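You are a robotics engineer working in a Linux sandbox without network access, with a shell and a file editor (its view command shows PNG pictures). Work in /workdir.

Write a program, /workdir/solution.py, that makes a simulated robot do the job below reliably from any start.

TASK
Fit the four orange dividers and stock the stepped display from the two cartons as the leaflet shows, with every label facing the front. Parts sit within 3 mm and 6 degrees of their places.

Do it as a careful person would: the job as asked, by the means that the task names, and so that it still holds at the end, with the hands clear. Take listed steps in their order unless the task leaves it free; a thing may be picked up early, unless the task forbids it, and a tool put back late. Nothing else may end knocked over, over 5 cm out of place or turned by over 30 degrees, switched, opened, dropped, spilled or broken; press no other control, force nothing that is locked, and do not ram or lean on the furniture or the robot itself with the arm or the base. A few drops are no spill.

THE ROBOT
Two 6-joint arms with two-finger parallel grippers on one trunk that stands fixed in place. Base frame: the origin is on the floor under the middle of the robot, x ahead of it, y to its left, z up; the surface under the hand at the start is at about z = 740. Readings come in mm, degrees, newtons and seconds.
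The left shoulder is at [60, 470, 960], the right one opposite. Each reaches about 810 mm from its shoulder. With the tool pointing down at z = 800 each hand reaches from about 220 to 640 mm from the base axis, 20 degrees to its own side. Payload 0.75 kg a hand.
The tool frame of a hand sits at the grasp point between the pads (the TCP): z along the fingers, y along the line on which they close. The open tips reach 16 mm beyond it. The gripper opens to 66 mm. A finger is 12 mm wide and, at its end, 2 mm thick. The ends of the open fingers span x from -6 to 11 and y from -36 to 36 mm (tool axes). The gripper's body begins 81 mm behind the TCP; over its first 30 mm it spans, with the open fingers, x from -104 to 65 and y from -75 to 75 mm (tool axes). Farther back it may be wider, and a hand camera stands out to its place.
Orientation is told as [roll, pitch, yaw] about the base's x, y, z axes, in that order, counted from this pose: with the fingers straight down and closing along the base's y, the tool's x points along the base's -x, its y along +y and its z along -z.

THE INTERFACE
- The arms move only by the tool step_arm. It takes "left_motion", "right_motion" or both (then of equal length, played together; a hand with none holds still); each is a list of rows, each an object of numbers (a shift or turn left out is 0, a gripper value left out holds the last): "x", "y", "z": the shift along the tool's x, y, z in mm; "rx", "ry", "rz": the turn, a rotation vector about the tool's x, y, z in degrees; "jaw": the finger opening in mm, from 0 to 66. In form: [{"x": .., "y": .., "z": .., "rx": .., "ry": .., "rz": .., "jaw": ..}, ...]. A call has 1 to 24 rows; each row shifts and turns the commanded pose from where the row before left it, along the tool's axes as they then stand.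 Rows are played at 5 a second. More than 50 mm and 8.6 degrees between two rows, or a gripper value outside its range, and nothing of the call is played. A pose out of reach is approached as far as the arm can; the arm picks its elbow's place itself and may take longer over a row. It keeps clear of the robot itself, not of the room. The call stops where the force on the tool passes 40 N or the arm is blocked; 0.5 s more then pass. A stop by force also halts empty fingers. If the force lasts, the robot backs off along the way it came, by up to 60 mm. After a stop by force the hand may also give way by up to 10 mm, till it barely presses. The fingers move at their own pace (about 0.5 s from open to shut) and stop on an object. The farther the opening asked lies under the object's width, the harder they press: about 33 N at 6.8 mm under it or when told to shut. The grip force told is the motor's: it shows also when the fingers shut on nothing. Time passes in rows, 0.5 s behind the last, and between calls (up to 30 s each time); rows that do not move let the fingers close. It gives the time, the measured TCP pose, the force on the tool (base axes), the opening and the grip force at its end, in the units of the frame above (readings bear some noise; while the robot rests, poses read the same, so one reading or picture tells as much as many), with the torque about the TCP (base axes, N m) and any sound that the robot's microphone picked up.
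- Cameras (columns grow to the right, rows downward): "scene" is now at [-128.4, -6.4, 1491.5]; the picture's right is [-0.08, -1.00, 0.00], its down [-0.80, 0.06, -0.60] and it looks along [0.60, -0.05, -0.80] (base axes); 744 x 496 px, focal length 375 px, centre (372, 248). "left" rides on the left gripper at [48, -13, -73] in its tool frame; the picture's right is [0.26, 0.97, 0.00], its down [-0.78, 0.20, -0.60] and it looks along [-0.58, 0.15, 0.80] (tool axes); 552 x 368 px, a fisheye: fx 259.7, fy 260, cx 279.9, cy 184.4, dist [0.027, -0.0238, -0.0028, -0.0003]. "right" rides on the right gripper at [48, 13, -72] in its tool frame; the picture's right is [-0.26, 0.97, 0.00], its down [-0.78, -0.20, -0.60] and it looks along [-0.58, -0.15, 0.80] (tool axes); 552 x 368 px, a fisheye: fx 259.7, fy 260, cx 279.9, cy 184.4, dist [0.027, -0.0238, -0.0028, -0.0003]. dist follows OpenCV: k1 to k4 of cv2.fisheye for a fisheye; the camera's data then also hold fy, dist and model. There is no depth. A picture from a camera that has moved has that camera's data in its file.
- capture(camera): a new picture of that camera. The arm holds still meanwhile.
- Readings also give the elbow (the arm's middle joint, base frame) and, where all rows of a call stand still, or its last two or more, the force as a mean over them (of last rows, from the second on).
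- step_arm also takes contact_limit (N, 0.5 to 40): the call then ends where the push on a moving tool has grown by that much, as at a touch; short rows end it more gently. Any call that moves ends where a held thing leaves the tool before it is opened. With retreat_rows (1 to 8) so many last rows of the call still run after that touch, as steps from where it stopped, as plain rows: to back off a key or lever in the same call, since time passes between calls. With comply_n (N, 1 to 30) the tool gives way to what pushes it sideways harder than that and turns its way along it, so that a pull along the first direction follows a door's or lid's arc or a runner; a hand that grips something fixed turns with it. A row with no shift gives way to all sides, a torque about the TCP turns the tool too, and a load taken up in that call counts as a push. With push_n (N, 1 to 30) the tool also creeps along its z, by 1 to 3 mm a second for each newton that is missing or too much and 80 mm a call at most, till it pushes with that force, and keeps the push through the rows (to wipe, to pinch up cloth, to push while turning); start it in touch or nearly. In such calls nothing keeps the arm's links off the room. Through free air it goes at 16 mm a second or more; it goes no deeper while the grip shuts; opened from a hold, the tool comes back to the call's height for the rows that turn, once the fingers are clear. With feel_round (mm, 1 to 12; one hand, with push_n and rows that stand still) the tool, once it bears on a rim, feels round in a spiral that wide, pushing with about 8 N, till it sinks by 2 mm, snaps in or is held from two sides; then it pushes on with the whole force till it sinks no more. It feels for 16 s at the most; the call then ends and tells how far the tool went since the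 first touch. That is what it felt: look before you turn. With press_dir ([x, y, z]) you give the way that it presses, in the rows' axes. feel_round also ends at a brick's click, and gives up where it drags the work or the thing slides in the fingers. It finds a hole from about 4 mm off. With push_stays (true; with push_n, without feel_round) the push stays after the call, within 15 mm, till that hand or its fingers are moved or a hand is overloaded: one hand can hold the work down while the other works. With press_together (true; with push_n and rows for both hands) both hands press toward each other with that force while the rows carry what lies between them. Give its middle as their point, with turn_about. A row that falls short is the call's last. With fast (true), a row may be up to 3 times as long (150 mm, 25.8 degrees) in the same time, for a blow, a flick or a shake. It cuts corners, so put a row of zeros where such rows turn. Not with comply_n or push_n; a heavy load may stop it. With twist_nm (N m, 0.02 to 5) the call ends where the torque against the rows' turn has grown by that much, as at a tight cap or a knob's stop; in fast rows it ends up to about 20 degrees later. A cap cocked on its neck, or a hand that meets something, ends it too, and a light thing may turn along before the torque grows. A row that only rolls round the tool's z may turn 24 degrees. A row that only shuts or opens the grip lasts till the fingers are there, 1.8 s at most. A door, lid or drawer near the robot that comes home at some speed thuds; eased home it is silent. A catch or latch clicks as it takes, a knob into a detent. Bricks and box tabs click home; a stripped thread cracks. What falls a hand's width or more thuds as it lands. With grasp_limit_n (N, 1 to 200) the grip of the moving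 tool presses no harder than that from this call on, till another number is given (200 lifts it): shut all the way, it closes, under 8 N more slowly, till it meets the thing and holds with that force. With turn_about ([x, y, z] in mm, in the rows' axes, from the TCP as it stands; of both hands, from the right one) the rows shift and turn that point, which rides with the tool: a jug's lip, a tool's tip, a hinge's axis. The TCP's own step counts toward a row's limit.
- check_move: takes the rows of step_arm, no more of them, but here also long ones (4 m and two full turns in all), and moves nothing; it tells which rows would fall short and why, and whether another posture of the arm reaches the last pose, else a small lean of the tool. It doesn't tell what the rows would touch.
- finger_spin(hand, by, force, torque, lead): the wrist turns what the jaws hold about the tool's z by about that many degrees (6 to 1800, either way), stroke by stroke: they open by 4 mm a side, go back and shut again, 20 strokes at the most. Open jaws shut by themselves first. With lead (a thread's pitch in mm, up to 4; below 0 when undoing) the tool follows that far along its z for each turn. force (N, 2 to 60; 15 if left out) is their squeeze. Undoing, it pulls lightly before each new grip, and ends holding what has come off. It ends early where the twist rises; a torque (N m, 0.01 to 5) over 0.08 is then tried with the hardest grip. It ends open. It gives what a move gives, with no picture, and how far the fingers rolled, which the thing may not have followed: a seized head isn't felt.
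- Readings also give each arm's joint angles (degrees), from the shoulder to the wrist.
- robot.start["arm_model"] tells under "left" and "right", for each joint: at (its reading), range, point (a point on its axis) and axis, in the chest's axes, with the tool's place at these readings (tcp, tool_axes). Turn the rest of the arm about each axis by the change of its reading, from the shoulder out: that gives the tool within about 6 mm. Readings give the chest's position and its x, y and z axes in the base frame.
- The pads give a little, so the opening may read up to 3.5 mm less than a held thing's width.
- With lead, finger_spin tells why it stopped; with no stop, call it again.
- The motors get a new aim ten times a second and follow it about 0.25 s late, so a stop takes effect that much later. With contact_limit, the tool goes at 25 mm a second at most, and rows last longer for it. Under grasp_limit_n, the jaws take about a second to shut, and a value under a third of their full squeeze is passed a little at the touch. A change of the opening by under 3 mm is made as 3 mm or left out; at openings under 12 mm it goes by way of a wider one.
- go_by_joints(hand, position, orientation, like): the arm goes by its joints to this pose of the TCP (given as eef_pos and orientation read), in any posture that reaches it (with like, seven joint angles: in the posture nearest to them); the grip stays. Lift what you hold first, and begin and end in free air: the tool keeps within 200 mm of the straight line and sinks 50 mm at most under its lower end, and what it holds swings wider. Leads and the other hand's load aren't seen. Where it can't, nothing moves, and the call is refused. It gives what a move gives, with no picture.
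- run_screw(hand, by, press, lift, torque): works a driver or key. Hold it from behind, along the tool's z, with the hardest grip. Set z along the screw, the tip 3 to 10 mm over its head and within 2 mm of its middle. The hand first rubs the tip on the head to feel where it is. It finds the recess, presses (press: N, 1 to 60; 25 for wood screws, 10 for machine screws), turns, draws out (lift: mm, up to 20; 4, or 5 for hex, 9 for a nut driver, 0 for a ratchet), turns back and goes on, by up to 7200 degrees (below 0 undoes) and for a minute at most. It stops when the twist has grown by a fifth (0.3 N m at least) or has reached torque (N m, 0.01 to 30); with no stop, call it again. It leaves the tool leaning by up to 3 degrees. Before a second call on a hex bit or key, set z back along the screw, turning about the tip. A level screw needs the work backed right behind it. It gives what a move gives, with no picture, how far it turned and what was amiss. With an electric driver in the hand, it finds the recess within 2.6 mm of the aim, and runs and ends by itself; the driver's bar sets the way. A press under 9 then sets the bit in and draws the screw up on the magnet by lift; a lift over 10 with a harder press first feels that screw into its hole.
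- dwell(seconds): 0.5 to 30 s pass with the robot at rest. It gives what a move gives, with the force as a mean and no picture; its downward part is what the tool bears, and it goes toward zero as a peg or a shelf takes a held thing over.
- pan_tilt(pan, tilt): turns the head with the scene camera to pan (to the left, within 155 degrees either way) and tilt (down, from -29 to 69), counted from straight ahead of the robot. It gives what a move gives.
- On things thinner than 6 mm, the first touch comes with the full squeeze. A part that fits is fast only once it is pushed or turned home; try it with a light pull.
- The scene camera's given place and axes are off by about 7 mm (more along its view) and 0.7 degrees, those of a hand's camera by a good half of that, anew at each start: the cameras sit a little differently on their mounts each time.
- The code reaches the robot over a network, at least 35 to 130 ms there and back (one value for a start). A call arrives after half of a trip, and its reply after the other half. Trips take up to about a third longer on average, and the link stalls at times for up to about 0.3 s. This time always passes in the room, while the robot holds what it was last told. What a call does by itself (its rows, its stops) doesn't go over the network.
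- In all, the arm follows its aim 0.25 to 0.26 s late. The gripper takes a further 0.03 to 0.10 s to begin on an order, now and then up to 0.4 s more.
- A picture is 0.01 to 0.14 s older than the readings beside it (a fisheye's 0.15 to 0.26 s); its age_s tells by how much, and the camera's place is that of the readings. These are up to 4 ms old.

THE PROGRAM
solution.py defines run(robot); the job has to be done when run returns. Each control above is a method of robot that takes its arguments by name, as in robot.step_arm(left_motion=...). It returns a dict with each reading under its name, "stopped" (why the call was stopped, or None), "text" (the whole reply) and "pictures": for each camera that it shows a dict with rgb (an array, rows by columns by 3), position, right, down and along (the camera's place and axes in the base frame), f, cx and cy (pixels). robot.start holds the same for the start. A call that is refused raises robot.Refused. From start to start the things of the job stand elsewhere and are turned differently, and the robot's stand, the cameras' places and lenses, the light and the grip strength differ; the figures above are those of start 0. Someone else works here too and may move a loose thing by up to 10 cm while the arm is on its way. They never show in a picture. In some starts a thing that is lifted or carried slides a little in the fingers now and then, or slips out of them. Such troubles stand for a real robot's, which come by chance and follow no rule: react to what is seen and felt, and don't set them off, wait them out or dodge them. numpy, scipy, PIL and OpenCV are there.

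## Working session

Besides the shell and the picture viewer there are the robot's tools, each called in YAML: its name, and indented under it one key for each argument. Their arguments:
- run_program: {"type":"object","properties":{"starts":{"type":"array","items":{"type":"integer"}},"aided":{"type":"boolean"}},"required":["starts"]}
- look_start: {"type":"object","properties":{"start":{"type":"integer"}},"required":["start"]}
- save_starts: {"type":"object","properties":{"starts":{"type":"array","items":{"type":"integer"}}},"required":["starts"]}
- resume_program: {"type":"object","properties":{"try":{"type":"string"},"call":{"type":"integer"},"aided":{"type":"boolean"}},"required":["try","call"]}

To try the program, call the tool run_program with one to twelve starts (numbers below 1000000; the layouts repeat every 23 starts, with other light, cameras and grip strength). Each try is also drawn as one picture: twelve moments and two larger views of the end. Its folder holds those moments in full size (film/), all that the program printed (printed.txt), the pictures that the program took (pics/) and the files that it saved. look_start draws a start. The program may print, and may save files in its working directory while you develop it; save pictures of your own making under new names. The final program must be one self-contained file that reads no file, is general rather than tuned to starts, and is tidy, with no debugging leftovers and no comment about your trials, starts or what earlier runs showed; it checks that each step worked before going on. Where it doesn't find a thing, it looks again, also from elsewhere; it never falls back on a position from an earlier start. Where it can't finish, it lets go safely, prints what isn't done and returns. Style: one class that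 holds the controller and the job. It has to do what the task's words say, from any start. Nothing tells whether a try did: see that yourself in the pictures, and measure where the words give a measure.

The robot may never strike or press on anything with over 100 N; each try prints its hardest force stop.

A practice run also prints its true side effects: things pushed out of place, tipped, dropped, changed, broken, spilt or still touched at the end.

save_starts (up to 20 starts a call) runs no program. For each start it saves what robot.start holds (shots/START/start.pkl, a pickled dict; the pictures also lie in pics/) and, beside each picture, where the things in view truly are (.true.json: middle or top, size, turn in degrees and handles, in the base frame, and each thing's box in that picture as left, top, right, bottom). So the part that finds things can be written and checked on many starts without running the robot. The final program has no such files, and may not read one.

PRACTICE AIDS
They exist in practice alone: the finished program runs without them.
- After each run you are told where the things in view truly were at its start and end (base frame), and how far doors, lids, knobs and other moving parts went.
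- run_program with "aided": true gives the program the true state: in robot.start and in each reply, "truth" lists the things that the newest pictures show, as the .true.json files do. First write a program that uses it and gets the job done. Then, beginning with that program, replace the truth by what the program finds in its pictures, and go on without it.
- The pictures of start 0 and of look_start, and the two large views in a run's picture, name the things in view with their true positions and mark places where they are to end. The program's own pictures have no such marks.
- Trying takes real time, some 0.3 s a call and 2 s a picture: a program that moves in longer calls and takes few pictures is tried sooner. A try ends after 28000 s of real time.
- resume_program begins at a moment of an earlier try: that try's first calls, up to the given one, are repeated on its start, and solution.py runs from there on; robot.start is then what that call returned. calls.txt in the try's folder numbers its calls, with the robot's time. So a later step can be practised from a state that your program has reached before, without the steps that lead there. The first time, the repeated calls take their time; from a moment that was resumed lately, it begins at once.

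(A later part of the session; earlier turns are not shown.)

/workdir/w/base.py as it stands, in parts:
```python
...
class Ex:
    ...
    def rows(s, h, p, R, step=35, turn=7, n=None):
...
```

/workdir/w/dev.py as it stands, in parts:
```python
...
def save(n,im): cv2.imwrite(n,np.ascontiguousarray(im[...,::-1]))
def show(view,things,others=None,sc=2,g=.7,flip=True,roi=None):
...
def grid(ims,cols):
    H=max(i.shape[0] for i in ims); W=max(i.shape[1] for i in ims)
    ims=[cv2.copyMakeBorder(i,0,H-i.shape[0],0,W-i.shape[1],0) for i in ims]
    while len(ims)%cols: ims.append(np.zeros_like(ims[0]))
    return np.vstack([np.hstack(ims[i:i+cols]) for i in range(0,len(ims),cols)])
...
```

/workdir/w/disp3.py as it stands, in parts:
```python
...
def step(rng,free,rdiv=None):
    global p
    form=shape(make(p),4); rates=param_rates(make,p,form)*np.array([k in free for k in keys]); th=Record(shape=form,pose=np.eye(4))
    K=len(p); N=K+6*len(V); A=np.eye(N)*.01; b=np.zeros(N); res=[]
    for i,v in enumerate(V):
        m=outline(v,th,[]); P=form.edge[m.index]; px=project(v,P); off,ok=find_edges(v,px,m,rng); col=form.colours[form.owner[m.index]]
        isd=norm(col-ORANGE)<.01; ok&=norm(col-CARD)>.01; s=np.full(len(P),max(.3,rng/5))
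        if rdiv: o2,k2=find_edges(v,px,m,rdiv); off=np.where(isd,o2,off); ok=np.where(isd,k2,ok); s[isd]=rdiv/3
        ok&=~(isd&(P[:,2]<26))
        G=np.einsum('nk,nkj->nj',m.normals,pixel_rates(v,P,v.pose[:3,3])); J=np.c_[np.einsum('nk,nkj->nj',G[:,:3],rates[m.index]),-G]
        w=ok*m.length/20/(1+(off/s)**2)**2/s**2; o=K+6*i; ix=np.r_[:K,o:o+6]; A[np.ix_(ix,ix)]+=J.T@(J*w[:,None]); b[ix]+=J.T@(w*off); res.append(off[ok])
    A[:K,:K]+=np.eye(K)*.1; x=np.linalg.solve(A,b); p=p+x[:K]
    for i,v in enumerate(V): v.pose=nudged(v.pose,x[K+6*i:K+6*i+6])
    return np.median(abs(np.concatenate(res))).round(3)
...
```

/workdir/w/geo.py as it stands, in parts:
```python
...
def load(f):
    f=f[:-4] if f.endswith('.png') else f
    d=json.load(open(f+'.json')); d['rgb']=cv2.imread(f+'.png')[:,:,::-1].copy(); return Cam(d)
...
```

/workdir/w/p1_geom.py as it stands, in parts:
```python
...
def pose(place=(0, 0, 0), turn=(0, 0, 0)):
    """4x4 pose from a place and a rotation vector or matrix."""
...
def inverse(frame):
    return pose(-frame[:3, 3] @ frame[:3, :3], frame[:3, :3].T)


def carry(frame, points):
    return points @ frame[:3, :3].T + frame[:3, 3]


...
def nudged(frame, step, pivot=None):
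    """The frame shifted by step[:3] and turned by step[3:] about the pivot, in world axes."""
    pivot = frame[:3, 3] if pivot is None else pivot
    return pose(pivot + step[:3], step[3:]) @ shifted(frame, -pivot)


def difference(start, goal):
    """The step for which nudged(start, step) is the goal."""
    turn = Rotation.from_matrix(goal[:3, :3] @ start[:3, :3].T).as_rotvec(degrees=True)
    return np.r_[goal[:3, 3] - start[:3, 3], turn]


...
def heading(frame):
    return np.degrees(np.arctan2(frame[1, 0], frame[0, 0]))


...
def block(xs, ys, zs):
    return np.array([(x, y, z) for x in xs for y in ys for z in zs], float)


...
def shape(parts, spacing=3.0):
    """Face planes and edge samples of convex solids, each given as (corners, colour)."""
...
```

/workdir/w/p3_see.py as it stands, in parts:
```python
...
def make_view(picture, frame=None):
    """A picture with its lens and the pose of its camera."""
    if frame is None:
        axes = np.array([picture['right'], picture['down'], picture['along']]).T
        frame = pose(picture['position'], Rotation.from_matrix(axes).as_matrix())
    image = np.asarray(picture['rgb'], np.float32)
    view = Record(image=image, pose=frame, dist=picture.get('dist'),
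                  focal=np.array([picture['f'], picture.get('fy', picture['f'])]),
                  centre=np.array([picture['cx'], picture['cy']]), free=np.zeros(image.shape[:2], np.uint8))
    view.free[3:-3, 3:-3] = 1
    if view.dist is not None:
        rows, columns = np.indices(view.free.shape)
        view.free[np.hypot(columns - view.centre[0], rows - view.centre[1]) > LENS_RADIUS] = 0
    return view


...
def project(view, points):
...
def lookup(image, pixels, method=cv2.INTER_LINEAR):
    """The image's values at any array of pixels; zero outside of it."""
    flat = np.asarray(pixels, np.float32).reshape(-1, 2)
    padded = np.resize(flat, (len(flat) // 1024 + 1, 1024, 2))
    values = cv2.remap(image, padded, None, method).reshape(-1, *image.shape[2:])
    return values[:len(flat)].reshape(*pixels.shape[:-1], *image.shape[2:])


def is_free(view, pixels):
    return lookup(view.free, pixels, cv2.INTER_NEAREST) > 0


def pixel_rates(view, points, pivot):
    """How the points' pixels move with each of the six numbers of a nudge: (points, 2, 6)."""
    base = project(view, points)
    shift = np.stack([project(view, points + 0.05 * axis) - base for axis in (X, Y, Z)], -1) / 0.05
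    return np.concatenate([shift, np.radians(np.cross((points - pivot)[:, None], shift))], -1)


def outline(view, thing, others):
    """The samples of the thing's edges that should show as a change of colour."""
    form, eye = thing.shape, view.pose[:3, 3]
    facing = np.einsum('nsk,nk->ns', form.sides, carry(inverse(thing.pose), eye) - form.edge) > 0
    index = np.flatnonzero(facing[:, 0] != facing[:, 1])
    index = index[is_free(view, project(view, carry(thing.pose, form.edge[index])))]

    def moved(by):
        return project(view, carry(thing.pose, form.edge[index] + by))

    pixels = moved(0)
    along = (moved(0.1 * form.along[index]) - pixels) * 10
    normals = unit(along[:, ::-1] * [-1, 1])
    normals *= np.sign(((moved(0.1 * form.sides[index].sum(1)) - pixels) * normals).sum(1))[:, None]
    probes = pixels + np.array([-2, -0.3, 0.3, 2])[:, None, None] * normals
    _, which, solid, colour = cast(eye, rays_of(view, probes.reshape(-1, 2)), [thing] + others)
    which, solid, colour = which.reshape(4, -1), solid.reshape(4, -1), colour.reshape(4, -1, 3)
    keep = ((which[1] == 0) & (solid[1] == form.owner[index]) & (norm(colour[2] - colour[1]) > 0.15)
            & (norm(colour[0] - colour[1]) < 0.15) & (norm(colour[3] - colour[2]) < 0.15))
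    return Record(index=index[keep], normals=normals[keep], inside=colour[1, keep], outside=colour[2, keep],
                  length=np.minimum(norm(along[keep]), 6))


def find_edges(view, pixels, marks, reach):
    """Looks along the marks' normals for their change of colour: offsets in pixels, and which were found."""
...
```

View /workdir/w/a.png

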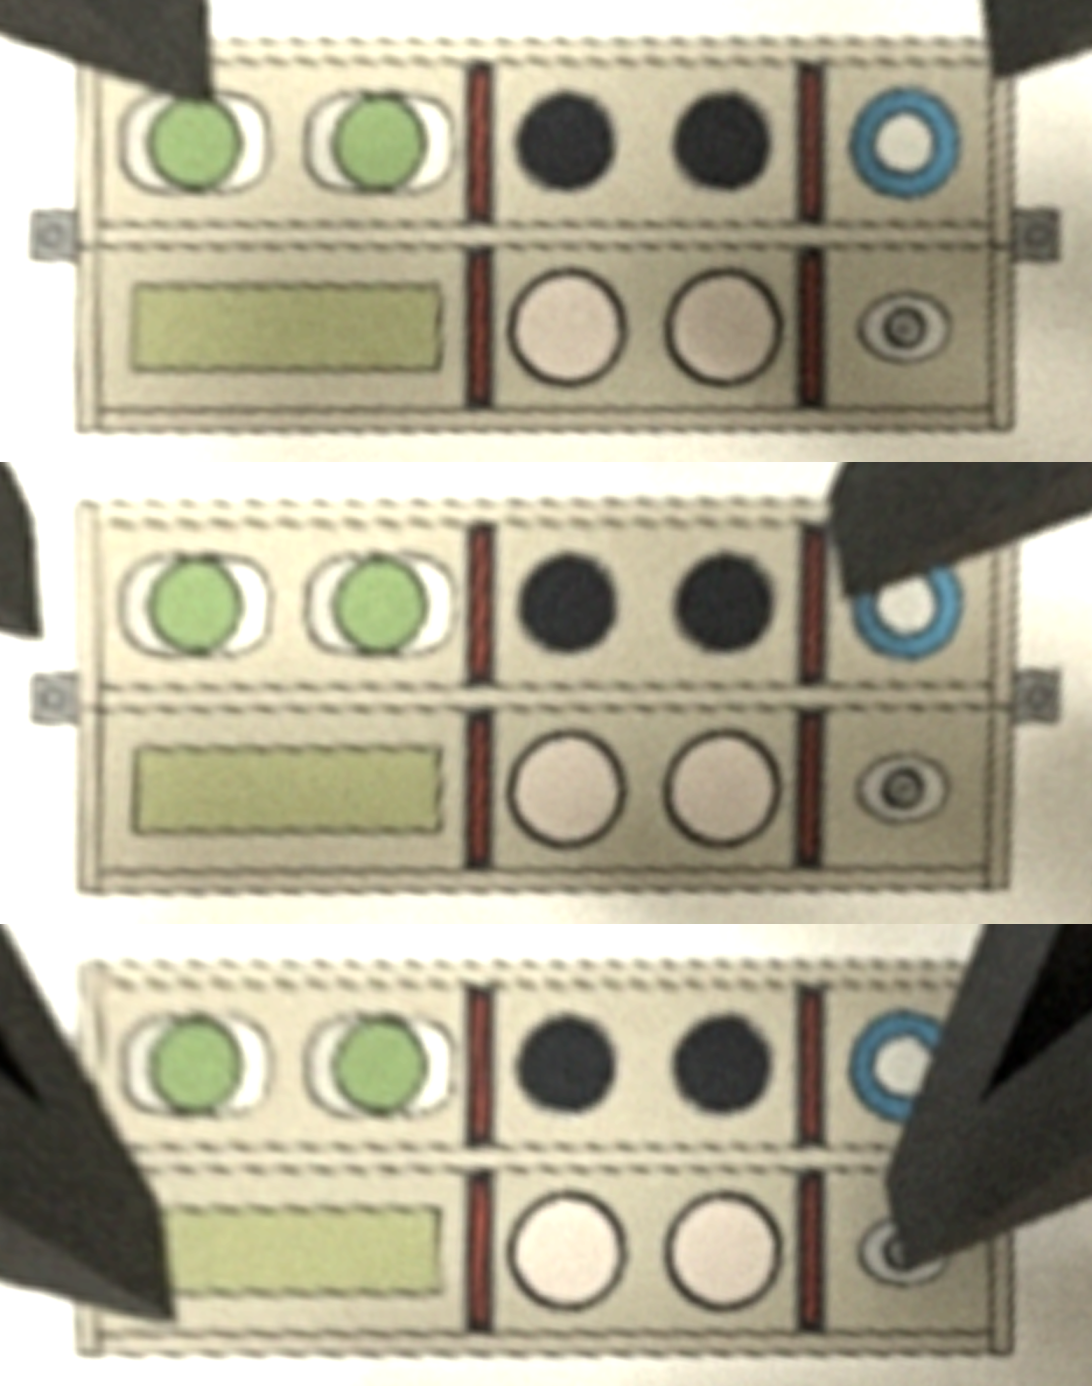

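```bash
cd /workdir/w && rm -f ba0.pkl ba1.pkl
cat > p2_models.py <<'E'


# ------------------------------------------------------------------ what the things look like

TABLE = 740.0
LENS_RADIUS = 272
WHITE, WOOD, BLACK = (1, 1, 1), (0.75, 0.62, 0.47), (0.17, 0.17, 0.17)
TEAL, YELLOW, SLATE = (0.22, 0.47, 0.52), (0.98, 0.92, 0.5), (0.42, 0.46, 0.5)
ORANGE, CARD = (0.85, 0.3, 0.15), (0.62, 0.46, 0.3)

# Display frame: the middle of its front bottom edge, x into its depth, y to the left.
FRONT, BACK = (49.4, 10.9), (137.8, 44.8)
SLOTS = (32.1, -127.8)


def display_shape():
    inner = (-214.3, 214.3)
    parts = [(block(xs, inner, (0, top)), WHITE) for xs, top in (
        ((0, 10.1), 24.3), ((10.1, 88.6), FRONT[1]), ((88.6, 98.7), 58.0),
        ((98.7, 176.9), BACK[1]), ((176.9, 187.4), 118.3))]
    for ys in ((214.3, 224.9), (-224.9, -214.3)):
        parts += [(block((0, 88.6), ys, (0, 38.9)), WHITE), (block((88.6, 187.4), ys, (0, 72.9)), WHITE)]
    for x, low, high, inset in ((0, 0.1, 24.3, 1.9), (88.6, 45.6, 58.0, 0.9), (176.9, 78.1, 118.3, 0)):
        parts.append((block((x - 0.05, x), inner, (low, high)), TEAL))
        for y in (124.6, -47.4, -172.4) if inset else ():
            parts.append((block((x - 0.1, x - 0.05), (y - 19.8, y + 19.8), (low + inset, high - inset)), YELLOW))
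    for y in SLOTS:
        for (x, floor), top in ((FRONT, 24.0), (BACK, 58.0)):
            parts.append((block((x - 39, x + 39), (y - 6.4, y + 6.4), (floor, top)), SLATE))
            parts.append((block((x - 35.6, x + 35.6), (y - 3.4, y + 3.4), (top, top + 0.03)), BLACK))
    return shape(parts, 4)


def finger_shape(side):
    tip = np.array([(6.1, 0, 17.2), (-3.9, 0, 17.3), (5.6, 2, 18.2), (-6, 2, 17), (13, 7, -35), (16.2, 24.2, -33.6),
                    (-29.4, 7.1, -54), (-30, 26, -53), (1.6, 7.1, -53.2)])
    root = np.array([(x, y, z) for y in (8.1, 26.3) for x, z in (
        (12, -33), (20.6, -39.5), (24.5, -44.5), (25, -49.8), (16, -60), (12.5, -79.4), (-30, -80), (-33.8, -56.6))])
    return shape([(tip * [1, side, 1], BLACK), (root * [1, side, 1], BLACK)], 2)


def rest_shape():
    return shape([(block((-40, 40), (-95, 95), (0, 4)), CARD)]
                 + [(block((-38, 38), (y - 6, y + 6), (4, 24)), CARD) for y in (-75, -25, 25, 75)], 4)


def carton_shape():
    xs, ys = (-135, 135), (-100, 100)
    return shape([(block(xs, ys, (0, 4)), CARD)]
                 + [(block(wall, ys, (0, 35)), CARD) for wall in ((-135, -131), (131, 135))]
                 + [(block(xs, wall, (0, 35)), CARD) for wall in ((-100, -96), (96, 100))], 5)


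DISPLAY, REST, CARTON = display_shape(), rest_shape(), carton_shape()
DIVIDER = shape([(block((-34, 34), (-2, 2), (0, 48)), ORANGE)], 2)
FINGERS = {side: finger_shape(side) for side in (1, -1)}
MOUNTS = {'left': pose((48, -13, -71.7), (-31.2, -24.02, 72.44)),
          'right': pose((48, 13, -71.7), (-25.76, -33.46, 100.77))}
E
cat > p4_fit.py <<'E'


# ------------------------------------------------------------------ fitting poses to pictures


def firmness(*spreads):
    """The information matrix of a nudge whose six numbers have these standard deviations."""
    return np.diag(1 / np.square(spreads))


def edge_evidence(view, thing, marks, reach):
    """Normal equations for a nudge of the thing that brings its edges onto those in the picture."""
    points = carry(thing.pose, thing.shape.edge[marks.index])
    offsets, found = find_edges(view, project(view, points), marks, reach)
    rates = np.einsum('nk,nkj->nj', marks.normals, pixel_rates(view, points, thing.pose[:3, 3]))
    scale = max(0.45, reach / 4)
    agreement = found / (1 + (offsets / scale) ** 2) ** 2
    weights = agreement * marks.length / 25 / scale ** 2
    return rates.T @ (rates * weights[:, None]), rates.T @ (weights * offsets), agreement @ marks.length, marks.length.sum()


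def as_camera_nudge(view, thing):
    """The nudge of the thing that looks the same as a nudge of the camera: 6x6."""
    out = -np.eye(6)
    out[:3, 3:] = np.radians(np.cross(np.eye(3), view.pose[:3, 3] - thing.pose[:3, 3])).T
    return out


def fit(views, shown, loose, scenery, reaches):
    """Moves the cameras and the loose things until the shown things match the pictures.

    Each of them is tied to its .guess by its .firm. The shown things get a .match from 0 to 1.
    """
    movers = views + loose
    size = 6 * len(movers)
    for turn, reach in enumerate(reaches):
        matrix, vector = np.zeros((size, size)), np.zeros(size)
        if turn == 0 or reach != reaches[turn - 1]:
            marks = [[outline(view, thing, [o for o in scenery + view.blockers if o is not thing])
                      for view in views] for thing in shown]
        for thing, thing_marks in zip(shown, marks):
            agreed = total = 0
            for number, (view, view_marks) in enumerate(zip(views, thing_marks)):
                if not len(view_marks.index):
                    continue
                normal, right, good, length = edge_evidence(view, thing, view_marks, reach)
                agreed, total = agreed + good, total + length
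                link = np.zeros((6, size))
                link[:, 6 * number:6 * number + 6] = as_camera_nudge(view, thing)
                for place, mover in enumerate(movers):
                    if mover is thing:
                        link[:, 6 * place:6 * place + 6] = np.eye(6)
                matrix += link.T @ normal @ link
                vector += link.T @ right
            thing.match, thing.seen = agreed / (total + 20), total
        for place, mover in enumerate(movers):
            span = slice(6 * place, 6 * place + 6)
            mover.evidence = matrix[span, span].copy()
            matrix[span, span] += mover.firm
            vector[span] += mover.firm @ difference(mover.pose, mover.guess)
        doubt = np.linalg.inv(matrix)
        for place, mover in enumerate(movers):
            span = slice(6 * place, 6 * place + 6)
            mover.pose, mover.doubt = nudged(mover.pose, doubt[span] @ vector), doubt[span, span]
E
python3 - <<'E'
import re
s=open('p3_see.py').read()
s=s.replace("view = Record(image=image, pose=frame, dist=picture.get('dist'),","view = Record(image=image, pose=frame, guess=frame, dist=picture.get('dist'), blockers=[],")
s=s.replace("""    index = index[is_free(view, project(view, carry(thing.pose, form.edge[index])))]
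""","""    index = index[is_free(view, project(view, carry(thing.pose, form.edge[index])))]
    if not len(index):
        return Record(index=index)
""")
open('p3_see.py','w').write(s)
E
cat >> dev.py <<'E'
def ori2R(o): return Rotation.from_euler('xyz', o, degrees=True).as_matrix() @ np.diag([-1.,1,-1])
def read_pose(rep,h): return pose(rep[h+'_eef_pos'],ori2R(rep[h+'_orientation']))
def truth_pose(t): return pose((*t['centre'][:2],t['foot_top_z'][0]),(0,0,t['yaw']+90))
def T_(shape,p,**k): return Record(shape=shape,pose=p,guess=p,**k)
E
cat dba.py | sed -n 1,200p | grep -n "teal" ; cat > lay.py <<'E'
from dev import *
SH={'shelf divider':DIVIDER,'divider rest':REST,'shallow carton':CARTON}
ims=[]; out={}
for i in range(23):
    s=pickle.load(open(f'../shots/{i}/start.pkl','rb')); v=make_view(s['pictures']['scene']); v.firm=firmness(6,6,6,.5,.5,.5)
    tr=json.load(open(f'../shots/{i}/pics/000_scene.true.json'))['things']
    th=[T_(SH[t['name']],truth_pose(t)) for t in tr if t['name'] in SH]
    fit([v],th,[],th,[7,7,5,5,3,3,2,2])
    im=v.image; teal=np.clip((im[...,1]+im[...,2]-2*im[...,0])/(im.sum(2)+30)*4,0,1)*(im[...,2]<im[...,1]*1.3); teal=cv2.GaussianBlur(teal.astype(np.float32),(0,0),1)
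    P=np.array([(x,y,z) for x,zs in((0,(6,18)),(88.6,(52,)),(176.9,(84,112))) for z in zs for y in np.arange(-210,211,10)],float)
    N=np.array([(x,y,z) for x,zs in((0,(6,18)),(88.6,(52,)),(176.9,(84,112))) for z in zs for y in(-240,-230,-220,220,230,240)],float)
    G=np.array([(x,y,TABLE) for x in np.arange(460,580,3) for y in np.arange(-160,190,4)])
    sc=lookup(teal,project(v,G[:,None]+P)).sum(1)-lookup(teal,project(v,G[:,None]+N)).sum(1)
    d=T_(DISPLAY,pose(G[sc.argmax()]),firm=firmness(20,30,.01,.01,.01,2))
    fit([v],th+[d],[d],th+[d],[5,5,3,3,2,2,2])
    print(i,d.pose[:3,3],round(heading(d.pose),1),round(d.match,2),np.sqrt(np.diag(d.doubt))[:2],difference(v.guess,v.pose)); out[i]=(d.pose,v.pose)
    if i<6: ims.append(show(v,th+[d],sc=2,roi=(190,90,560,290)))
save('a.png',grid(ims,2)); pickle.dump(out,open('lay.pkl','wb'))
E
export OMP_NUM_THREADS=1 OPENBLAS_NUM_THREADS=1; time python3 lay.py
```

```text
4:COL=dict(white=(1,1,1),teal=(.22,.47,.52),yellow=(.98,.92,.5),slot=(.42,.46,.5),dark=(.2,.2,.2),wood=(.75,.62,.47))
14:    b(-.05,0,-g.W,g.W,g.s1,g.h1,'teal'); b(g.x2-.05,g.x2,-g.W,g.W,g.s2,g.h2,'teal'); b(g.x4-.05,g.x4,-g.W,g.W,g.s3,g.h3,'teal')
65:    im=c.f32+6; r,g,b=im.transpose(2,0,1); teal=np.clip((np.log(np.minimum(g,b*1.1)/r)-.1)/.3,0,1)
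66:    teal=cv2.GaussianBlur(teal,(0,0),2.5)
73:        q=c.projc(D[None]@Rs).astype(np.float32); sc=cv2.remap(teal,q[...,0],q[...,1],cv2.INTER_LINEAR).sum(1)
0 [512.61   1.51 740.  ] 0.0 0.6 [1.1  0.85] [-2.63 -3.18 -4.71 -0.45  0.44  0.15]
1 [512.79  -0.48 740.  ] -0.1 0.72 [1.41 1.34] [ 0.66  1.79 -6.55  0.24  0.63  0.22]
2 [566.   -53.09 740.  ] 0.6 0.5 [1.93 1.99] [ 1.2  -2.87 -3.8  -0.07  0.47 -0.28]
3 [509.17 -83.94 740.  ] 0.3 0.62 [1.39 1.45] [-1.56  1.09  2.81 -0.05 -0.17 -0.1 ]
4 [514.25 -48.16 740.  ] -0.2 0.57 [1.46 1.23] [-1.22 -2.25 -4.31 -0.34  0.5   0.08]
5 [513.21  -1.58 740.  ] -0.5 0.58 [1.2  1.24] [ 1.68  1.61  0.83  0.07 -0.01  0.24]
6 [512.74  -0.25 740.  ] -0.1 0.65 [1.42 1.4 ] [ 0.66 -2.85  6.02 -0.25 -0.54 -0.14]
7 [514.36  -0.82 740.  ] -0.3 0.67 [1.47 1.16] [-2.18  3.25  4.84 -0.11 -0.15  0.42]
8 [512.42   0.54 740.  ] -0.5 0.46 [1.54 1.51] [-9.14 -3.09  8.67 -0.33 -0.31 -0.13]
9 [513.18   0.5  740.  ] -0.1 0.62 [1.3  1.05] [ 1.81  0.72 -0.67 -0.03 -0.13 -0.07]
10 [509.13  -0.44 740.  ] 0.3 0.56 [1.47 1.04] [ 8.59 -0.17 -5.2   0.17 -0.17  0.2 ]
11 [513.74  50.57 740.  ] -0.7 0.63 [2.02 1.61] [-4.88  3.05 -0.53  0.18  0.44  0.2 ]
12 [510.77 -49.6  740.  ] 0.3 0.61 [1.31 0.9 ] [ 4.16 -2.4  -2.21  0.02 -0.09 -0.22]
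13 [512.73   0.48 740.  ] 0.2 0.67 [1.31 1.26] [-5.01 -2.88  2.9  -0.47  0.03 -0.02]
14 [511.14  -0.08 740.  ] -0.2 0.59 [1.77 1.81] [-5.46  2.06  4.62  0.19 -0.12  0.19]
15 [513.39   2.   740.  ] 0.0 0.68 [1.22 1.2 ] [-3.07 -4.85  4.05 -0.52 -0.08  0.03]
16 [513.97  99.77 740.  ] -0.2 0.7 [1.58 1.28] [ 1.8  -2.4  -3.4  -0.4   0.08  0.  ]
17 [513.94   0.1  740.  ] 0.3 0.61 [1.55 1.35] [-2.5   0.6   3.63  0.23 -0.07  0.36]
18 [517.43  63.65 740.  ] -0.7 0.6 [1.89 1.69] [-2.87 -0.48  1.42 -0.1   0.12 -0.04]
19 [512.22  -0.26 740.  ] -0.1 0.6 [1.32 1.12] [ 2.94  3.2   3.32  0.   -0.38 -0.09]
20 [523.06 -93.38 740.  ] 0.7 0.67 [1.31 1.05] [ 4.08 -4.12 -2.47 -0.32  0.09 -0.05]
21 [513.39  53.13 740.  ] 0.1 0.74 [1.48 1.25] [-0.57 -4.35  1.2  -0.37 -0.09 -0.22]
22 [512.99   0.05 740.  ] 0.2 0.59 [1.5  1.55] [-1.72 -2.27  6.29 -0.14 -0.42 -0.21]
real	0m6.365s
user	0m6.009s
sys	0m0.287s
```

View /workdir/w/a.png

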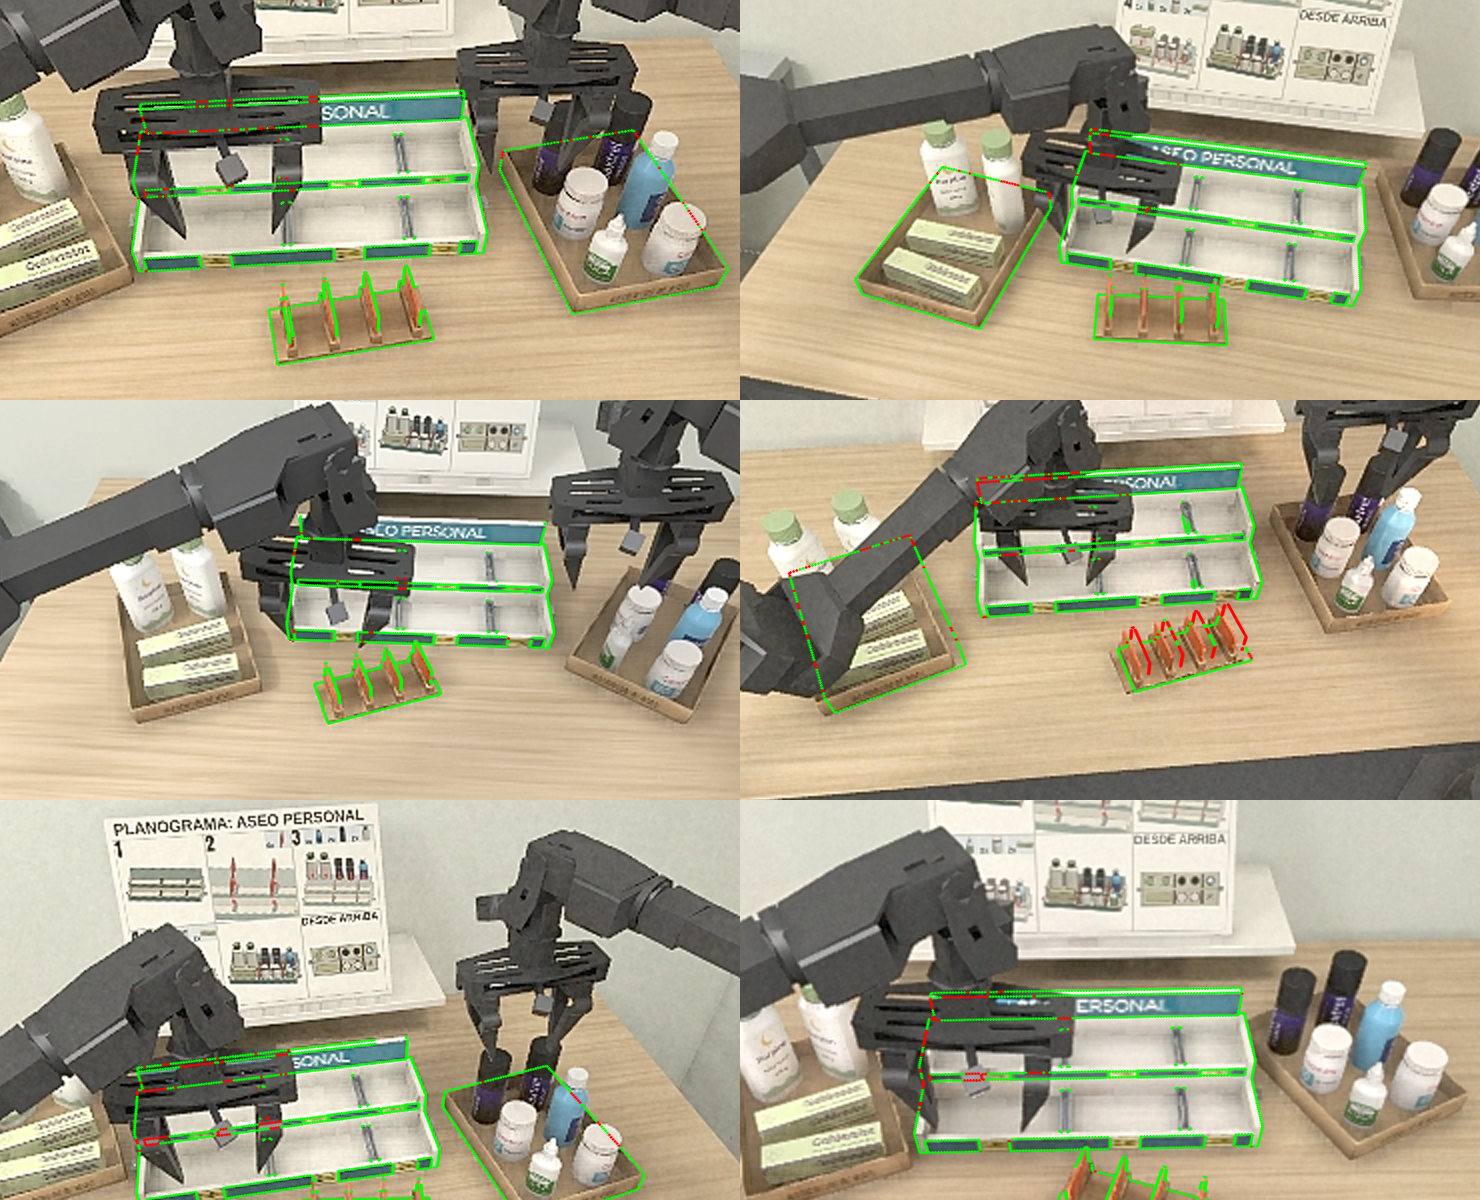

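```bash
cd /workdir/w && export OMP_NUM_THREADS=1 OPENBLAS_NUM_THREADS=1; cat > t.py <<'E'
from dev import *
L=pickle.load(open('lay.pkl','rb'))
for i in range(23):
    seen={}
    for c in ['scene','left','right']:
        for t in json.load(open(f'../shots/{i}/pics/000_{c}.true.json'))['things']: seen[(t['name'],tuple(t['centre']))]=t
    o=L[i][0][:2,3]
    print(i,o.round(),' '.join(f"{t['name'].split()[-1][:4]}{(np.array(t['centre'][:2])-o).round().astype(int)}@{int(t['yaw'])+90}" for k,t in sorted(seen.items()) if t['name'] in('divider rest','shallow carton')), '|',' '.join(f"{t['name'].split()[-2][:4]}{int(t['yaw'])+90}" for k,t in sorted(seen.items()) if t['name'] not in('divider rest','shallow carton','shelf divider')))
s=pickle.load(open(f'../shots/2/start.pkl','rb')); v=make_view(s['pictures']['scene'],L[2][1])
a=show(v,[T_(DISPLAY,L[2][0])],sc=4,roi=(300,110,500,260)); b=show(v,[],sc=4,roi=(300,110,500,260))
save('a.png',np.hstack([a,b]))
E
python3 t.py
```

```text
0 [513.   2.] rest[-106  -42]@7 cart[  40 -397]@9 | talc61 talc-24 gel79 spra69 spra-36 swab49 swab-56 toot21 toot30 glue-46
1 [513.  -0.] rest[-82  53]@8 cart[ -3 389]@-8 | talc-58 talc27 gel79 spra69 spra-36 swab49 swab-56 toot-13 toot-4 glue-46
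2 [566. -53.] rest[-106   66]@21 | talc57 talc-28 gel38 spra-77 spra28 swab8 swab263 toot17 toot26 glue-87
3 [509. -84.] rest[-104  -89]@13 cart[ -3 389]@21 | talc56 talc-29 gel76 spra66 spra-39 swab46 swab-59 toot16 toot25 glue-49
4 [514. -48.] rest[-84 -94]@-10 cart[  13 -393]@9 | talc48 talc-37 gel79 spra69 spra-36 swab49 swab-56 toot8 toot17 glue-46
5 [513.  -2.] rest[-100  -54]@-20 | talc56 talc-29 gel96 spra86 spra-19 swab66 swab-39 toot16 toot25 glue-29
6 [513.  -0.] rest[-110    3]@-18 | talc46 talc-39 gel46 spra-69 spra36 swab16 swab-89 toot6 toot15 glue-79
7 [514.  -1.] rest[-75 -40]@2 cart[  27 -367]@-14 | talc42 talc-43 gel56 spra-59 spra46 swab26 swab-79 toot2 toot11 glue-69
8 [512.   1.] rest[-107  -75]@-18 | talc46 talc-39 gel50 spra-65 spra40 swab20 swab-85 toot6 toot15 glue-75
9 [513.   1.] rest[-71 -30]@-6 cart[  10 -393]@-16 | talc-52 talc33 gel54 spra-61 spra44 swab24 swab-81 toot-7 toot2 glue-71
10 [509.  -0.] rest[-74   6]@-12 cart[ -24 -353]@-1 | talc-75 talc10 gel69 spra-46 spra59 swab39 swab-66 toot-30 toot-21 glue-56
11 [514.  51.] rest[ -77 -134]@6 | talc-70 talc15 gel77 spra67 spra-38 swab47 swab-58 toot-25 toot-16 glue-48
12 [511. -50.] rest[-113  -53]@-21 cart[   8 -362]@-10 | talc44 talc-41 gel60 spra-55 spra50 swab30 swab-75 toot4 toot13 glue-65
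13 [513.   0.] rest[-100   87]@1 | talc-77 talc8 gel75 spra65 spra-40 swab45 swab-60 toot-32 toot-23 glue-50
14 [511.  -0.] rest[-107   69]@-18 | talc-67 talc18 gel61 spra-54 spra51 swab31 swab-74 toot-22 toot-13 glue-64
15 [513.   2.] rest[-97 -21]@-19 cart[  49 -360]@-19 | talc-59 talc26 gel51 spra-64 spra41 swab21 swab-84 toot-14 toot-5 glue-74
16 [514. 100.] rest[-113  -38]@29 cart[  35 -390]@-7 | talc42 talc-43 gel63 spra-52 spra53 swab33 swab-72 toot2 toot11 glue-62
17 [514.   0.] rest[-101   36]@10 cart[ 11 362]@13 | talc48 talc-37 gel83 spra73 spra-32 swab53 swab-52 toot8 toot17 glue-42
18 [517.  64.] rest[-114  -10]@-21 cart[  40 -411]@-1 | talc62 talc-23 gel69 spra-46 spra59 swab39 swab-66 toot22 toot31 glue-56
19 [512.  -0.] rest[-119  -14]@2 cart[  69 -387]@-19 | talc-64 talc21 gel51 spra-64 spra41 swab21 swab-84 toot-19 toot-10 glue-74
20 [523. -93.] rest[-113  -17]@29 cart[  2 391]@31 | talc66 talc-19 gel77 spra67 spra-38 swab47 swab-58 toot26 toot35 glue-48
21 [513.  53.] rest[ -61 -101]@1 cart[  72 -416]@-27 | talc-64 talc21 gel43 spra-72 spra33 swab13 swab268 toot-19 toot-10 glue-82
22 [513.   0.] rest[-79  61]@0 | talc-55 talc30 gel51 spra-64 spra41 swab21 swab-84 toot-10 toot-1 glue-74
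```

View /workdir/w/a.png

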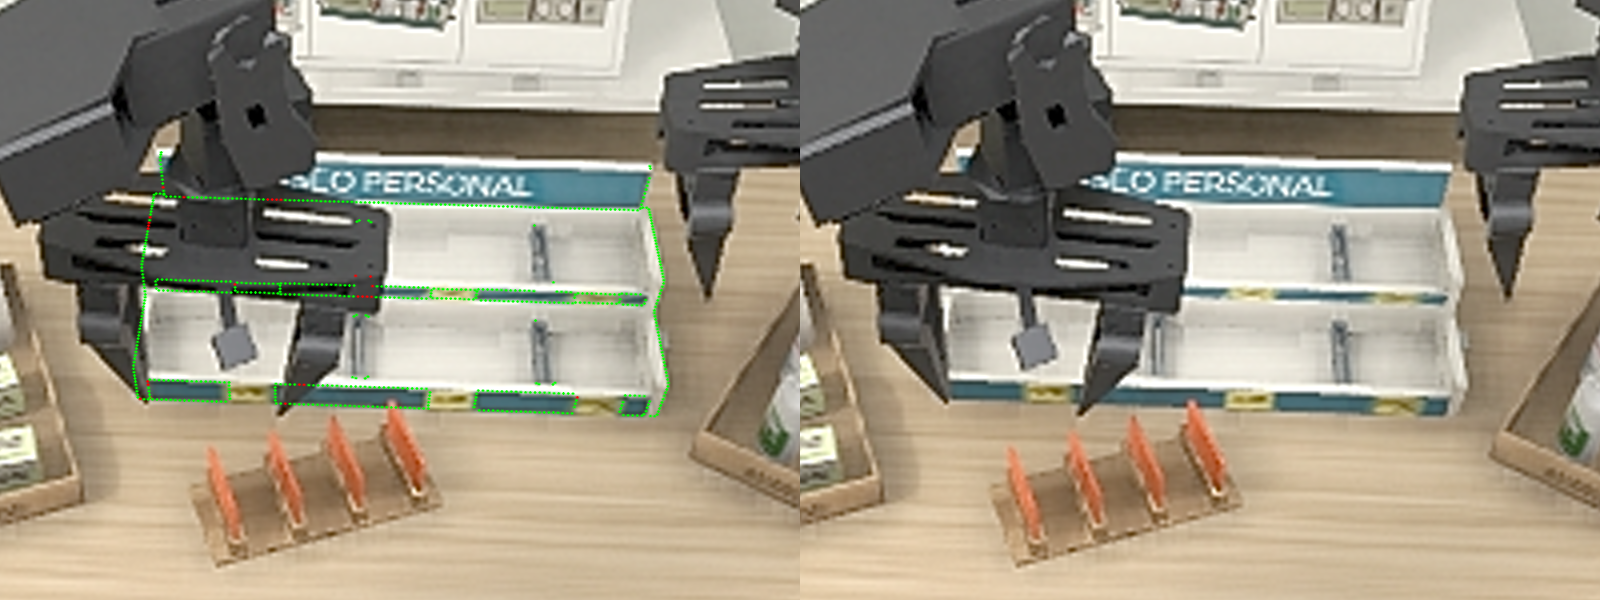

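```bash
cd /workdir/w && export OMP_NUM_THREADS=1 OPENBLAS_NUM_THREADS=1; cat e3.py; cat > t.py <<'E'
from dev import *
import kin
L=pickle.load(open('lay.pkl','rb'))
def views_of(run):
    log=pickle.load(open(f'../runs/{run}/log.pkl','rb')); out=[]; last=None
    for r in log:
        if r['tag'].startswith('cap'):
            for h,p in r['pictures'].items():
                if h=='scene': continue
                v=make_view(p); v.h=h; v.tag=r['tag']; v.read=v.pose@inverse(MOUNTS[h]); v.jaw=last[h+'_grip_width']; v.q=np.delete(last[h+'_joint angles'],2); v.cmd=pose(*r['cmd'][h]); v.F=last[h+'_wrist_force']
                v.free&=np.load(f'mask_{h}.npy').astype(np.uint8); out.append(v)
        else: last=r
    return out
res={}
for run,lay in(('004_start0',0),('005_start20',20),('006_start10',10)):
    V=[v for v in views_of(run) if 'leaf' not in v.tag and v.jaw>60]; d=T_(DISPLAY,L[lay][0]); rows=[]
    for h in('right','left'):
        corr=None
        for v in [v for v in V if v.h==h]:
            nom=v.pose.copy(); best=None
            g=nom if corr is None else nudged(nom,corr)
            tries=[np.zeros(6)]+([np.r_[np.random.randn(3)*6,np.random.randn(3)*2.5] for _ in range(25)] if corr is None else [np.r_[np.random.randn(3)*3,np.random.randn(3)*.7] for _ in range(2)])
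            for t in tries:
                v.pose=nudged(g,t); v.guess=g; v.firm=firmness(15,15,15,3,3,3)
                fit([v],[d],[],[d],[12,12,8,8,5,5,3,3,2,2,2])
                if best is None or d.match>best[0]: best=(d.match,v.pose.copy(),v.doubt,d.seen,v.evidence)
            e=difference(nom,best[1]); 
            if best[0]>.6: corr=e; rows.append(dict(h=h,q=v.q,read=v.read,cam=best[1],info=best[4],cmd=v.cmd))
            print(run,h,v.read[:3,3].round(),round(best[0],2),int(best[3]),e,np.sqrt(np.diag(best[2])))
    res[run]=rows
pickle.dump(res,open('cal.pkl','wb'))
E
time python3 t.py
```

```text
np.set_printoptions(suppress=True, precision=2, linewidth=180)
def run(robot):
    e = Ex(robot); h='right'
    e.go('left', [330, 620, 1050], toolR(0, 0))
    def q_of(rep): return ik(h, rep[h+'_eef_pos'], ori2R(rep[h+'_orientation']))
    e.go(h, [500,-200,1000], toolR(20, 20))
    p0=np.array([620,-80,920.]); Rt=toolR(35,50); q0=ik(h,p0,Rt); print(q0)
    e.go(h, p0, Rt)
    for i in range(10):
        rep=robot.dwell(seconds=0.5 if i<6 else 3); e.rec('creep',rep); print('creep',rep['time'],q_of(rep)-q0, np.array(rep[h+'_eef_pos'])-p0)
    for j in range(6):
        d=np.zeros(6); out=[]
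        for st in [.3]*7+[-.3]*14+[.3]*7:
            d[j]+=st; rep=e.go(h,*fk(h,q0+d),quiet=True); e.log[-1]['tag']='sweep %d'%j; out.append((q_of(rep)-q0)[j])
            if abs(abs(d[j])-2.1)<.01 or abs(d[j])<.01: e.cap(h,'sweep')
        print(j,np.array(out))
    rng=np.random.default_rng(0)
    for t in range(6):
        p=p0+rng.uniform(-25,25,3); e.go(h,p,Rt,quiet=True); qc=ik(h,p,Rt); qt=qc.copy()
        for i in range(7):
            q=q_of(e.last); print('servo',t,i,np.array(e.last[h+'_eef_pos'])-p,q-qt,qc-qt)
            qc=qc+(qt-q)*(1 if t<3 else .7); e.go(h,*fk(h,qc),quiet=True); e.log[-1]['tag']='servo'
        e.cap(h,'servo')
    e.go(h, [450,-200,950], toolR(0, 0))
    for jaw in (66,56,46,36,26,16,8,0,20,40,66):
        rep=robot.step_arm(right_motion=[dict(jaw=jaw)]); e.rec('jaw',rep); print(jaw,rep['right_grip_width'],rep['right_finger_force'],rep['time']); e.cap(h,'jaw')
    e.go(h, [330, -650, 1050], toolR(0, 0))
    e.go('left', [450,200,950], toolR(-30, 0))
    for jaw in (66,56,46,36,26,16,8,0,20,40,66):
        rep=robot.step_arm(left_motion=[dict(jaw=jaw)]); e.rec('jaw',rep); print(jaw,rep['left_grip_width'],rep['left_finger_force'],rep['time']); e.cap('left','jaw')
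    e.save()
004_start0 right [ 448. -199. 1002.] 0.77 1500 [-0.26 -7.94  6.83  1.05  2.53 -0.63] [2.23 1.48 2.09 0.19 0.45 0.16]
004_start0 right [ 519. -102.  950.] 0.68 2479 [-0.24 -9.74  7.73  0.54  3.29 -0.35] [0.86 0.73 0.62 0.12 0.2  0.07]
004_start0 right [559. -63. 929.] 0.64 2786 [-0.03 -7.53  5.85  0.36  3.4  -0.17] [0.53 0.5  0.43 0.08 0.15 0.07]
004_start0 right [562. -59. 985.] 0.76 1839 [ 2.02 -6.63  0.67  0.65  3.44 -1.47] [1.27 0.72 1.1  0.09 0.35 0.1 ]
004_start0 right [ 600.  -63. 1049.] 0.82 224 [-0.4  -2.73 -0.51  0.43  2.72 -1.59] [ 6.28 10.38  6.42  1.03  1.71  0.99]
004_start0 left [ 449.  200. 1003.] 0.77 1428 [ 0.05  7.78  5.47 -1.33  3.28  2.97] [1.99 1.78 1.84 0.22 0.4  0.19]
004_start0 left [521.  99. 952.] 0.72 2379 [ 0.09  9.02  6.21 -1.28  3.84  2.25] [0.85 0.72 0.58 0.12 0.2  0.07]
004_start0 left [561.  99. 922.] 0.74 2151 [-0.03  6.06  4.81 -1.69  4.13  2.51] [0.5  0.46 0.42 0.08 0.15 0.08]
005_start20 right [ 420. -301. 1003.] 0.67 1343 [12.58  5.34  5.15 -0.31  0.79  0.89] [1.94 1.71 2.42 0.22 0.43 0.16]
005_start20 right [ 428. -203.  930.] 0.65 1795 [11.83  6.06  5.72 -0.45  0.91  0.94] [0.78 1.09 1.2  0.14 0.24 0.11]
005_start20 right [ 479. -133.  900.] 0.71 2538 [10.43  6.65  5.11 -0.48  0.88  0.93] [0.48 0.61 0.55 0.09 0.15 0.07]
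005_start20 right [ 479. -103.  862.] 0.66 2757 [ 9.11  5.11  4.21 -0.38  0.68  0.81] [0.27 0.39 0.44 0.07 0.11 0.06]
005_start20 right [ 538. -253.  920.] 0.63 2027 [12.3   5.25  4.61 -0.17  0.9   0.91] [0.87 0.74 0.62 0.14 0.23 0.12]
005_start20 right [ 537. -151.  949.] 0.64 3051 [10.07  6.12  3.84 -0.39  0.77  0.86] [0.74 0.56 0.47 0.09 0.18 0.06]
005_start20 right [499. -50. 900.] 0.68 2993 [ 8.8   4.21  3.64 -0.33  0.66  0.74] [0.34 0.41 0.45 0.06 0.12 0.06]
005_start20 right [469. -22. 875.] 0.75 2172 [ 8.12  6.09  2.67 -0.6   0.41  0.33] [0.28 0.45 0.48 0.06 0.12 0.07]
005_start20 right [ 558. -184.  893.] 0.58 2777 [10.15  6.19  3.22 -0.36  0.76  0.77] [0.38 0.39 0.3  0.07 0.12 0.06]
005_start20 right [ 587. -153.  898.] 0.68 2677 [10.    6.35  2.38 -0.4   0.77  0.68] [0.37 0.35 0.38 0.07 0.15 0.06]
005_start20 right [ 598. -284.  958.] 0.7 2137 [12.28  4.16  2.67  0.01  0.63  0.99] [1.03 0.63 0.52 0.14 0.24 0.09]
005_start20 right [565. -61. 917.] 0.7 2101 [ 9.55  4.17  2.26 -0.13  0.75  0.9 ] [0.47 0.49 0.63 0.09 0.19 0.1 ]
005_start20 right [ 469. -202.  841.] 0.62 2183 [10.94  4.37  0.71 -0.65  0.16  0.19] [0.22 0.48 0.41 0.07 0.1  0.09]
005_start20 right [ 399. -125.  859.] 0.7 1586 [10.16  5.97  4.81 -0.53  0.69  0.93] [0.41 1.04 0.99 0.13 0.18 0.16]
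005_start20 right [ 378. -172.  842.] 0.78 1284 [10.92  3.65  5.49 -0.29  0.84  0.83] [0.52 0.95 0.82 0.1  0.18 0.14]
005_start20 right [369. -64. 849.] 0.69 1596 [ 9.8   7.07  5.79 -0.69  0.88  0.93] [0.48 0.92 0.87 0.11 0.16 0.13]
005_start20 right [ 349. -114.  822.] 0.54 1412 [10.05  4.92  2.82 -0.71  0.25  0.49] [0.85 1.65 1.27 0.11 0.19 0.25]
005_start20 left [ 417.  100. 1002.] 0.77 1179 [ 9.38  7.02  0.78 -2.32  0.72  4.  ] [2.03 2.14 2.5  0.25 0.45 0.23]
005_start20 left [446.  79. 903.] 0.78 1375 [11.1   7.46  1.66 -2.35  0.91  4.22] [0.62 0.81 1.16 0.12 0.23 0.11]
005_start20 left [497.  60. 902.] 0.77 1911 [10.04  7.11  0.74 -2.88  1.22  4.11] [0.55 0.57 0.64 0.1  0.17 0.1 ]
005_start20 left [538.  82. 929.] 0.7 1908 [10.79  8.08  1.07 -3.14  1.14  3.91] [0.68 0.56 0.75 0.1  0.2  0.1 ]
005_start20 left [477.   0. 885.] 0.71 2365 [11.48  6.18  2.12 -3.3   1.62  4.09] [0.29 0.53 0.45 0.09 0.11 0.08]
005_start20 left [588. 102. 922.] 0.83 1640 [ 9.34  8.83  0.69 -3.28  1.31  3.79] [0.61 0.53 0.57 0.11 0.19 0.08]
005_start20 left [466.  30. 843.] 0.65 1929 [11.8   5.97  1.28 -3.56  1.41  4.27] [0.24 0.5  0.44 0.07 0.1  0.09]
005_start20 left [398. -19. 873.] 0.74 1894 [10.01  5.15  1.34 -2.69  1.64  4.29] [0.44 0.67 0.71 0.08 0.15 0.09]
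006_start10 right [608. -60. 918.] 0.64 1998 [-12.43  -8.34   4.71   2.57   1.55  -1.69] [0.86 0.51 0.71 0.07 0.27 0.12]
006_start10 right [621. -77. 919.] 0.66 1906 [-13.66  -6.97   5.08   2.54   1.5   -1.4 ] [0.85 0.52 0.79 0.07 0.32 0.11]
006_start10 right [636. -98. 918.] 0.71 1727 [-13.25  -6.5    4.89   2.54   1.63  -1.33] [1.02 0.6  0.84 0.08 0.4  0.12]
006_start10 right [624. -80. 917.] 0.66 1887 [-12.37  -8.37   5.43   2.52   1.64  -1.6 ] [0.9  0.52 0.83 0.07 0.35 0.11]
006_start10 right [622. -79. 898.] 0.6 2082 [-12.97  -7.53   5.76   2.5    1.68  -1.54] [0.6  0.39 0.66 0.06 0.27 0.09]
006_start10 right [621. -78. 899.] 0.59 2076 [-12.97  -7.8    5.41   2.56   1.7   -1.58] [0.63 0.4  0.68 0.06 0.27 0.1 ]
006_start10 right [623. -77. 925.] 0.67 1878 [-14.07  -8.26   1.75   2.21   2.33  -1.53] [0.89 0.54 0.81 0.07 0.34 0.11]
006_start10 right [623. -77. 922.] 0.67 1850 [-12.93  -7.87   4.85   2.56   1.57  -1.51] [0.9  0.54 0.82 0.07 0.34 0.11]
006_start10 right [617. -81. 905.] 0.64 2047 [-12.68  -7.76   5.75   2.5    1.69  -1.54] [0.68 0.42 0.7  0.06 0.27 0.1 ]
006_start10 right [622. -78. 916.] 0.65 1934 [-12.99  -8.06   5.06   2.49   1.69  -1.52] [0.85 0.49 0.8  0.07 0.33 0.1 ]
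006_start10 right [628. -74. 930.] 0.75 1659 [-12.73  -7.42   4.24   2.57   1.6   -1.48] [1.11 0.67 0.81 0.08 0.37 0.13]
006_start10 right [623. -77. 918.] 0.66 1897 [-13.2   -7.7    4.63   2.55   1.55  -1.53] [0.86 0.52 0.81 0.07 0.34 0.11]
006_start10 right [622. -76. 917.] 0.65 1905 [-12.91  -7.62   5.32   2.55   1.63  -1.53] [0.89 0.53 0.84 0.07 0.35 0.11]
006_start10 right [623. -77. 916.] 0.66 1904 [-12.94  -7.69   4.94   2.58   1.57  -1.53] [0.86 0.5  0.81 0.07 0.34 0.1 ]
006_start10 right [624. -79. 915.] 0.66 1933 [-13.    -8.19   4.83   2.57   1.61  -1.52] [0.84 0.51 0.77 0.07 0.33 0.1 ]
006_start10 right [624. -78. 916.] 0.65 1920 [-13.09  -7.88   4.78   2.57   1.55  -1.53] [0.84 0.5  0.8  0.07 0.33 0.1 ]
006_start10 right [620. -80. 911.] 0.65 2051 [-12.79  -7.67   5.66   2.55   1.72  -1.51] [0.78 0.45 0.74 0.06 0.3  0.1 ]
006_start10 right [622. -78. 914.] 0.65 1969 [-12.86  -7.72   5.08   2.5    1.56  -1.51] [0.84 0.49 0.79 0.06 0.33 0.1 ]
006_start10 right [626. -75. 920.] 0.68 1815 [-12.85  -8.01   4.51   2.59   1.59  -1.53] [0.91 0.58 0.83 0.07 0.35 0.11]
006_start10 right [623. -77. 914.] 0.65 1942 [-12.83  -7.85   5.03   2.54   1.6   -1.52] [0.83 0.48 0.78 0.06 0.32 0.1 ]
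006_start10 right [622. -78. 913.] 0.64 1953 [-12.77  -7.6    5.43   2.55   1.64  -1.54] [0.87 0.48 0.83 0.06 0.34 0.1 ]
006_start10 right [622. -78. 913.] 0.64 1965 [-12.69  -7.9    5.25   2.54   1.61  -1.54] [0.84 0.49 0.81 0.06 0.34 0.1 ]
006_start10 right [622. -77. 914.] 0.67 1969 [-12.73  -8.33   4.94   2.56   1.62  -1.55] [0.8  0.47 0.75 0.06 0.31 0.1 ]
006_start10 right [624. -78. 915.] 0.65 1934 [-12.91  -7.82   5.07   2.65   1.65  -1.53] [0.85 0.5  0.81 0.07 0.34 0.1 ]
006_start10 right [630. -92. 895.] 0.62 1970 [-11.68  -7.97   5.46   2.63   1.97  -1.58] [0.67 0.41 0.72 0.06 0.31 0.1 ]
006_start10 right [598. -63. 942.] 0.67 1777 [-14.34  -7.6    3.81   2.47   1.8   -1.53] [1.07 0.71 0.98 0.09 0.34 0.13]
006_start10 right [629. -69. 919.] 0.7 1818 [-12.3   -7.05   4.87   2.63   1.84  -1.42] [1.11 0.56 0.84 0.08 0.39 0.12]
006_start10 right [645. -64. 892.] 0.64 1914 [-11.44  -7.59   5.27   2.54   2.2   -1.34] [0.92 0.41 0.71 0.06 0.38 0.12]
006_start10 right [ 642. -102.  935.] 0.83 1472 [-12.6   -8.01   4.39   2.6    1.48  -1.5 ] [1.42 0.97 0.73 0.11 0.42 0.15]
006_start10 right [606. -61. 917.] 0.63 2015 [-13.49  -6.79   4.79   2.46   1.59  -1.59] [0.78 0.5  0.73 0.07 0.27 0.11]
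006_start10 right [ 454. -198.  937.] 0.42 1624 [-7.81 -1.73 15.89  2.19  1.45 -1.34] [1.6  2.08 2.16 0.32 0.44 0.19]
006_start10 right [ 453. -199.  939.] 0.4 1562 [-7.78 -5.38 15.52  2.16  1.4  -1.39] [1.71 1.86 2.31 0.27 0.47 0.18]
006_start10 left [448. 199. 952.] 0.63 1632 [-0.67  0.51 -3.32 -3.04  1.85  1.82] [1.07 1.14 1.35 0.16 0.28 0.16]
006_start10 left [450. 199. 952.] 0.63 1614 [-0.52  1.21 -3.02 -2.98  1.97  1.77] [1.11 1.15 1.39 0.16 0.29 0.15]
real	0m30.330s
user	0m29.427s
sys	0m1.358s
```

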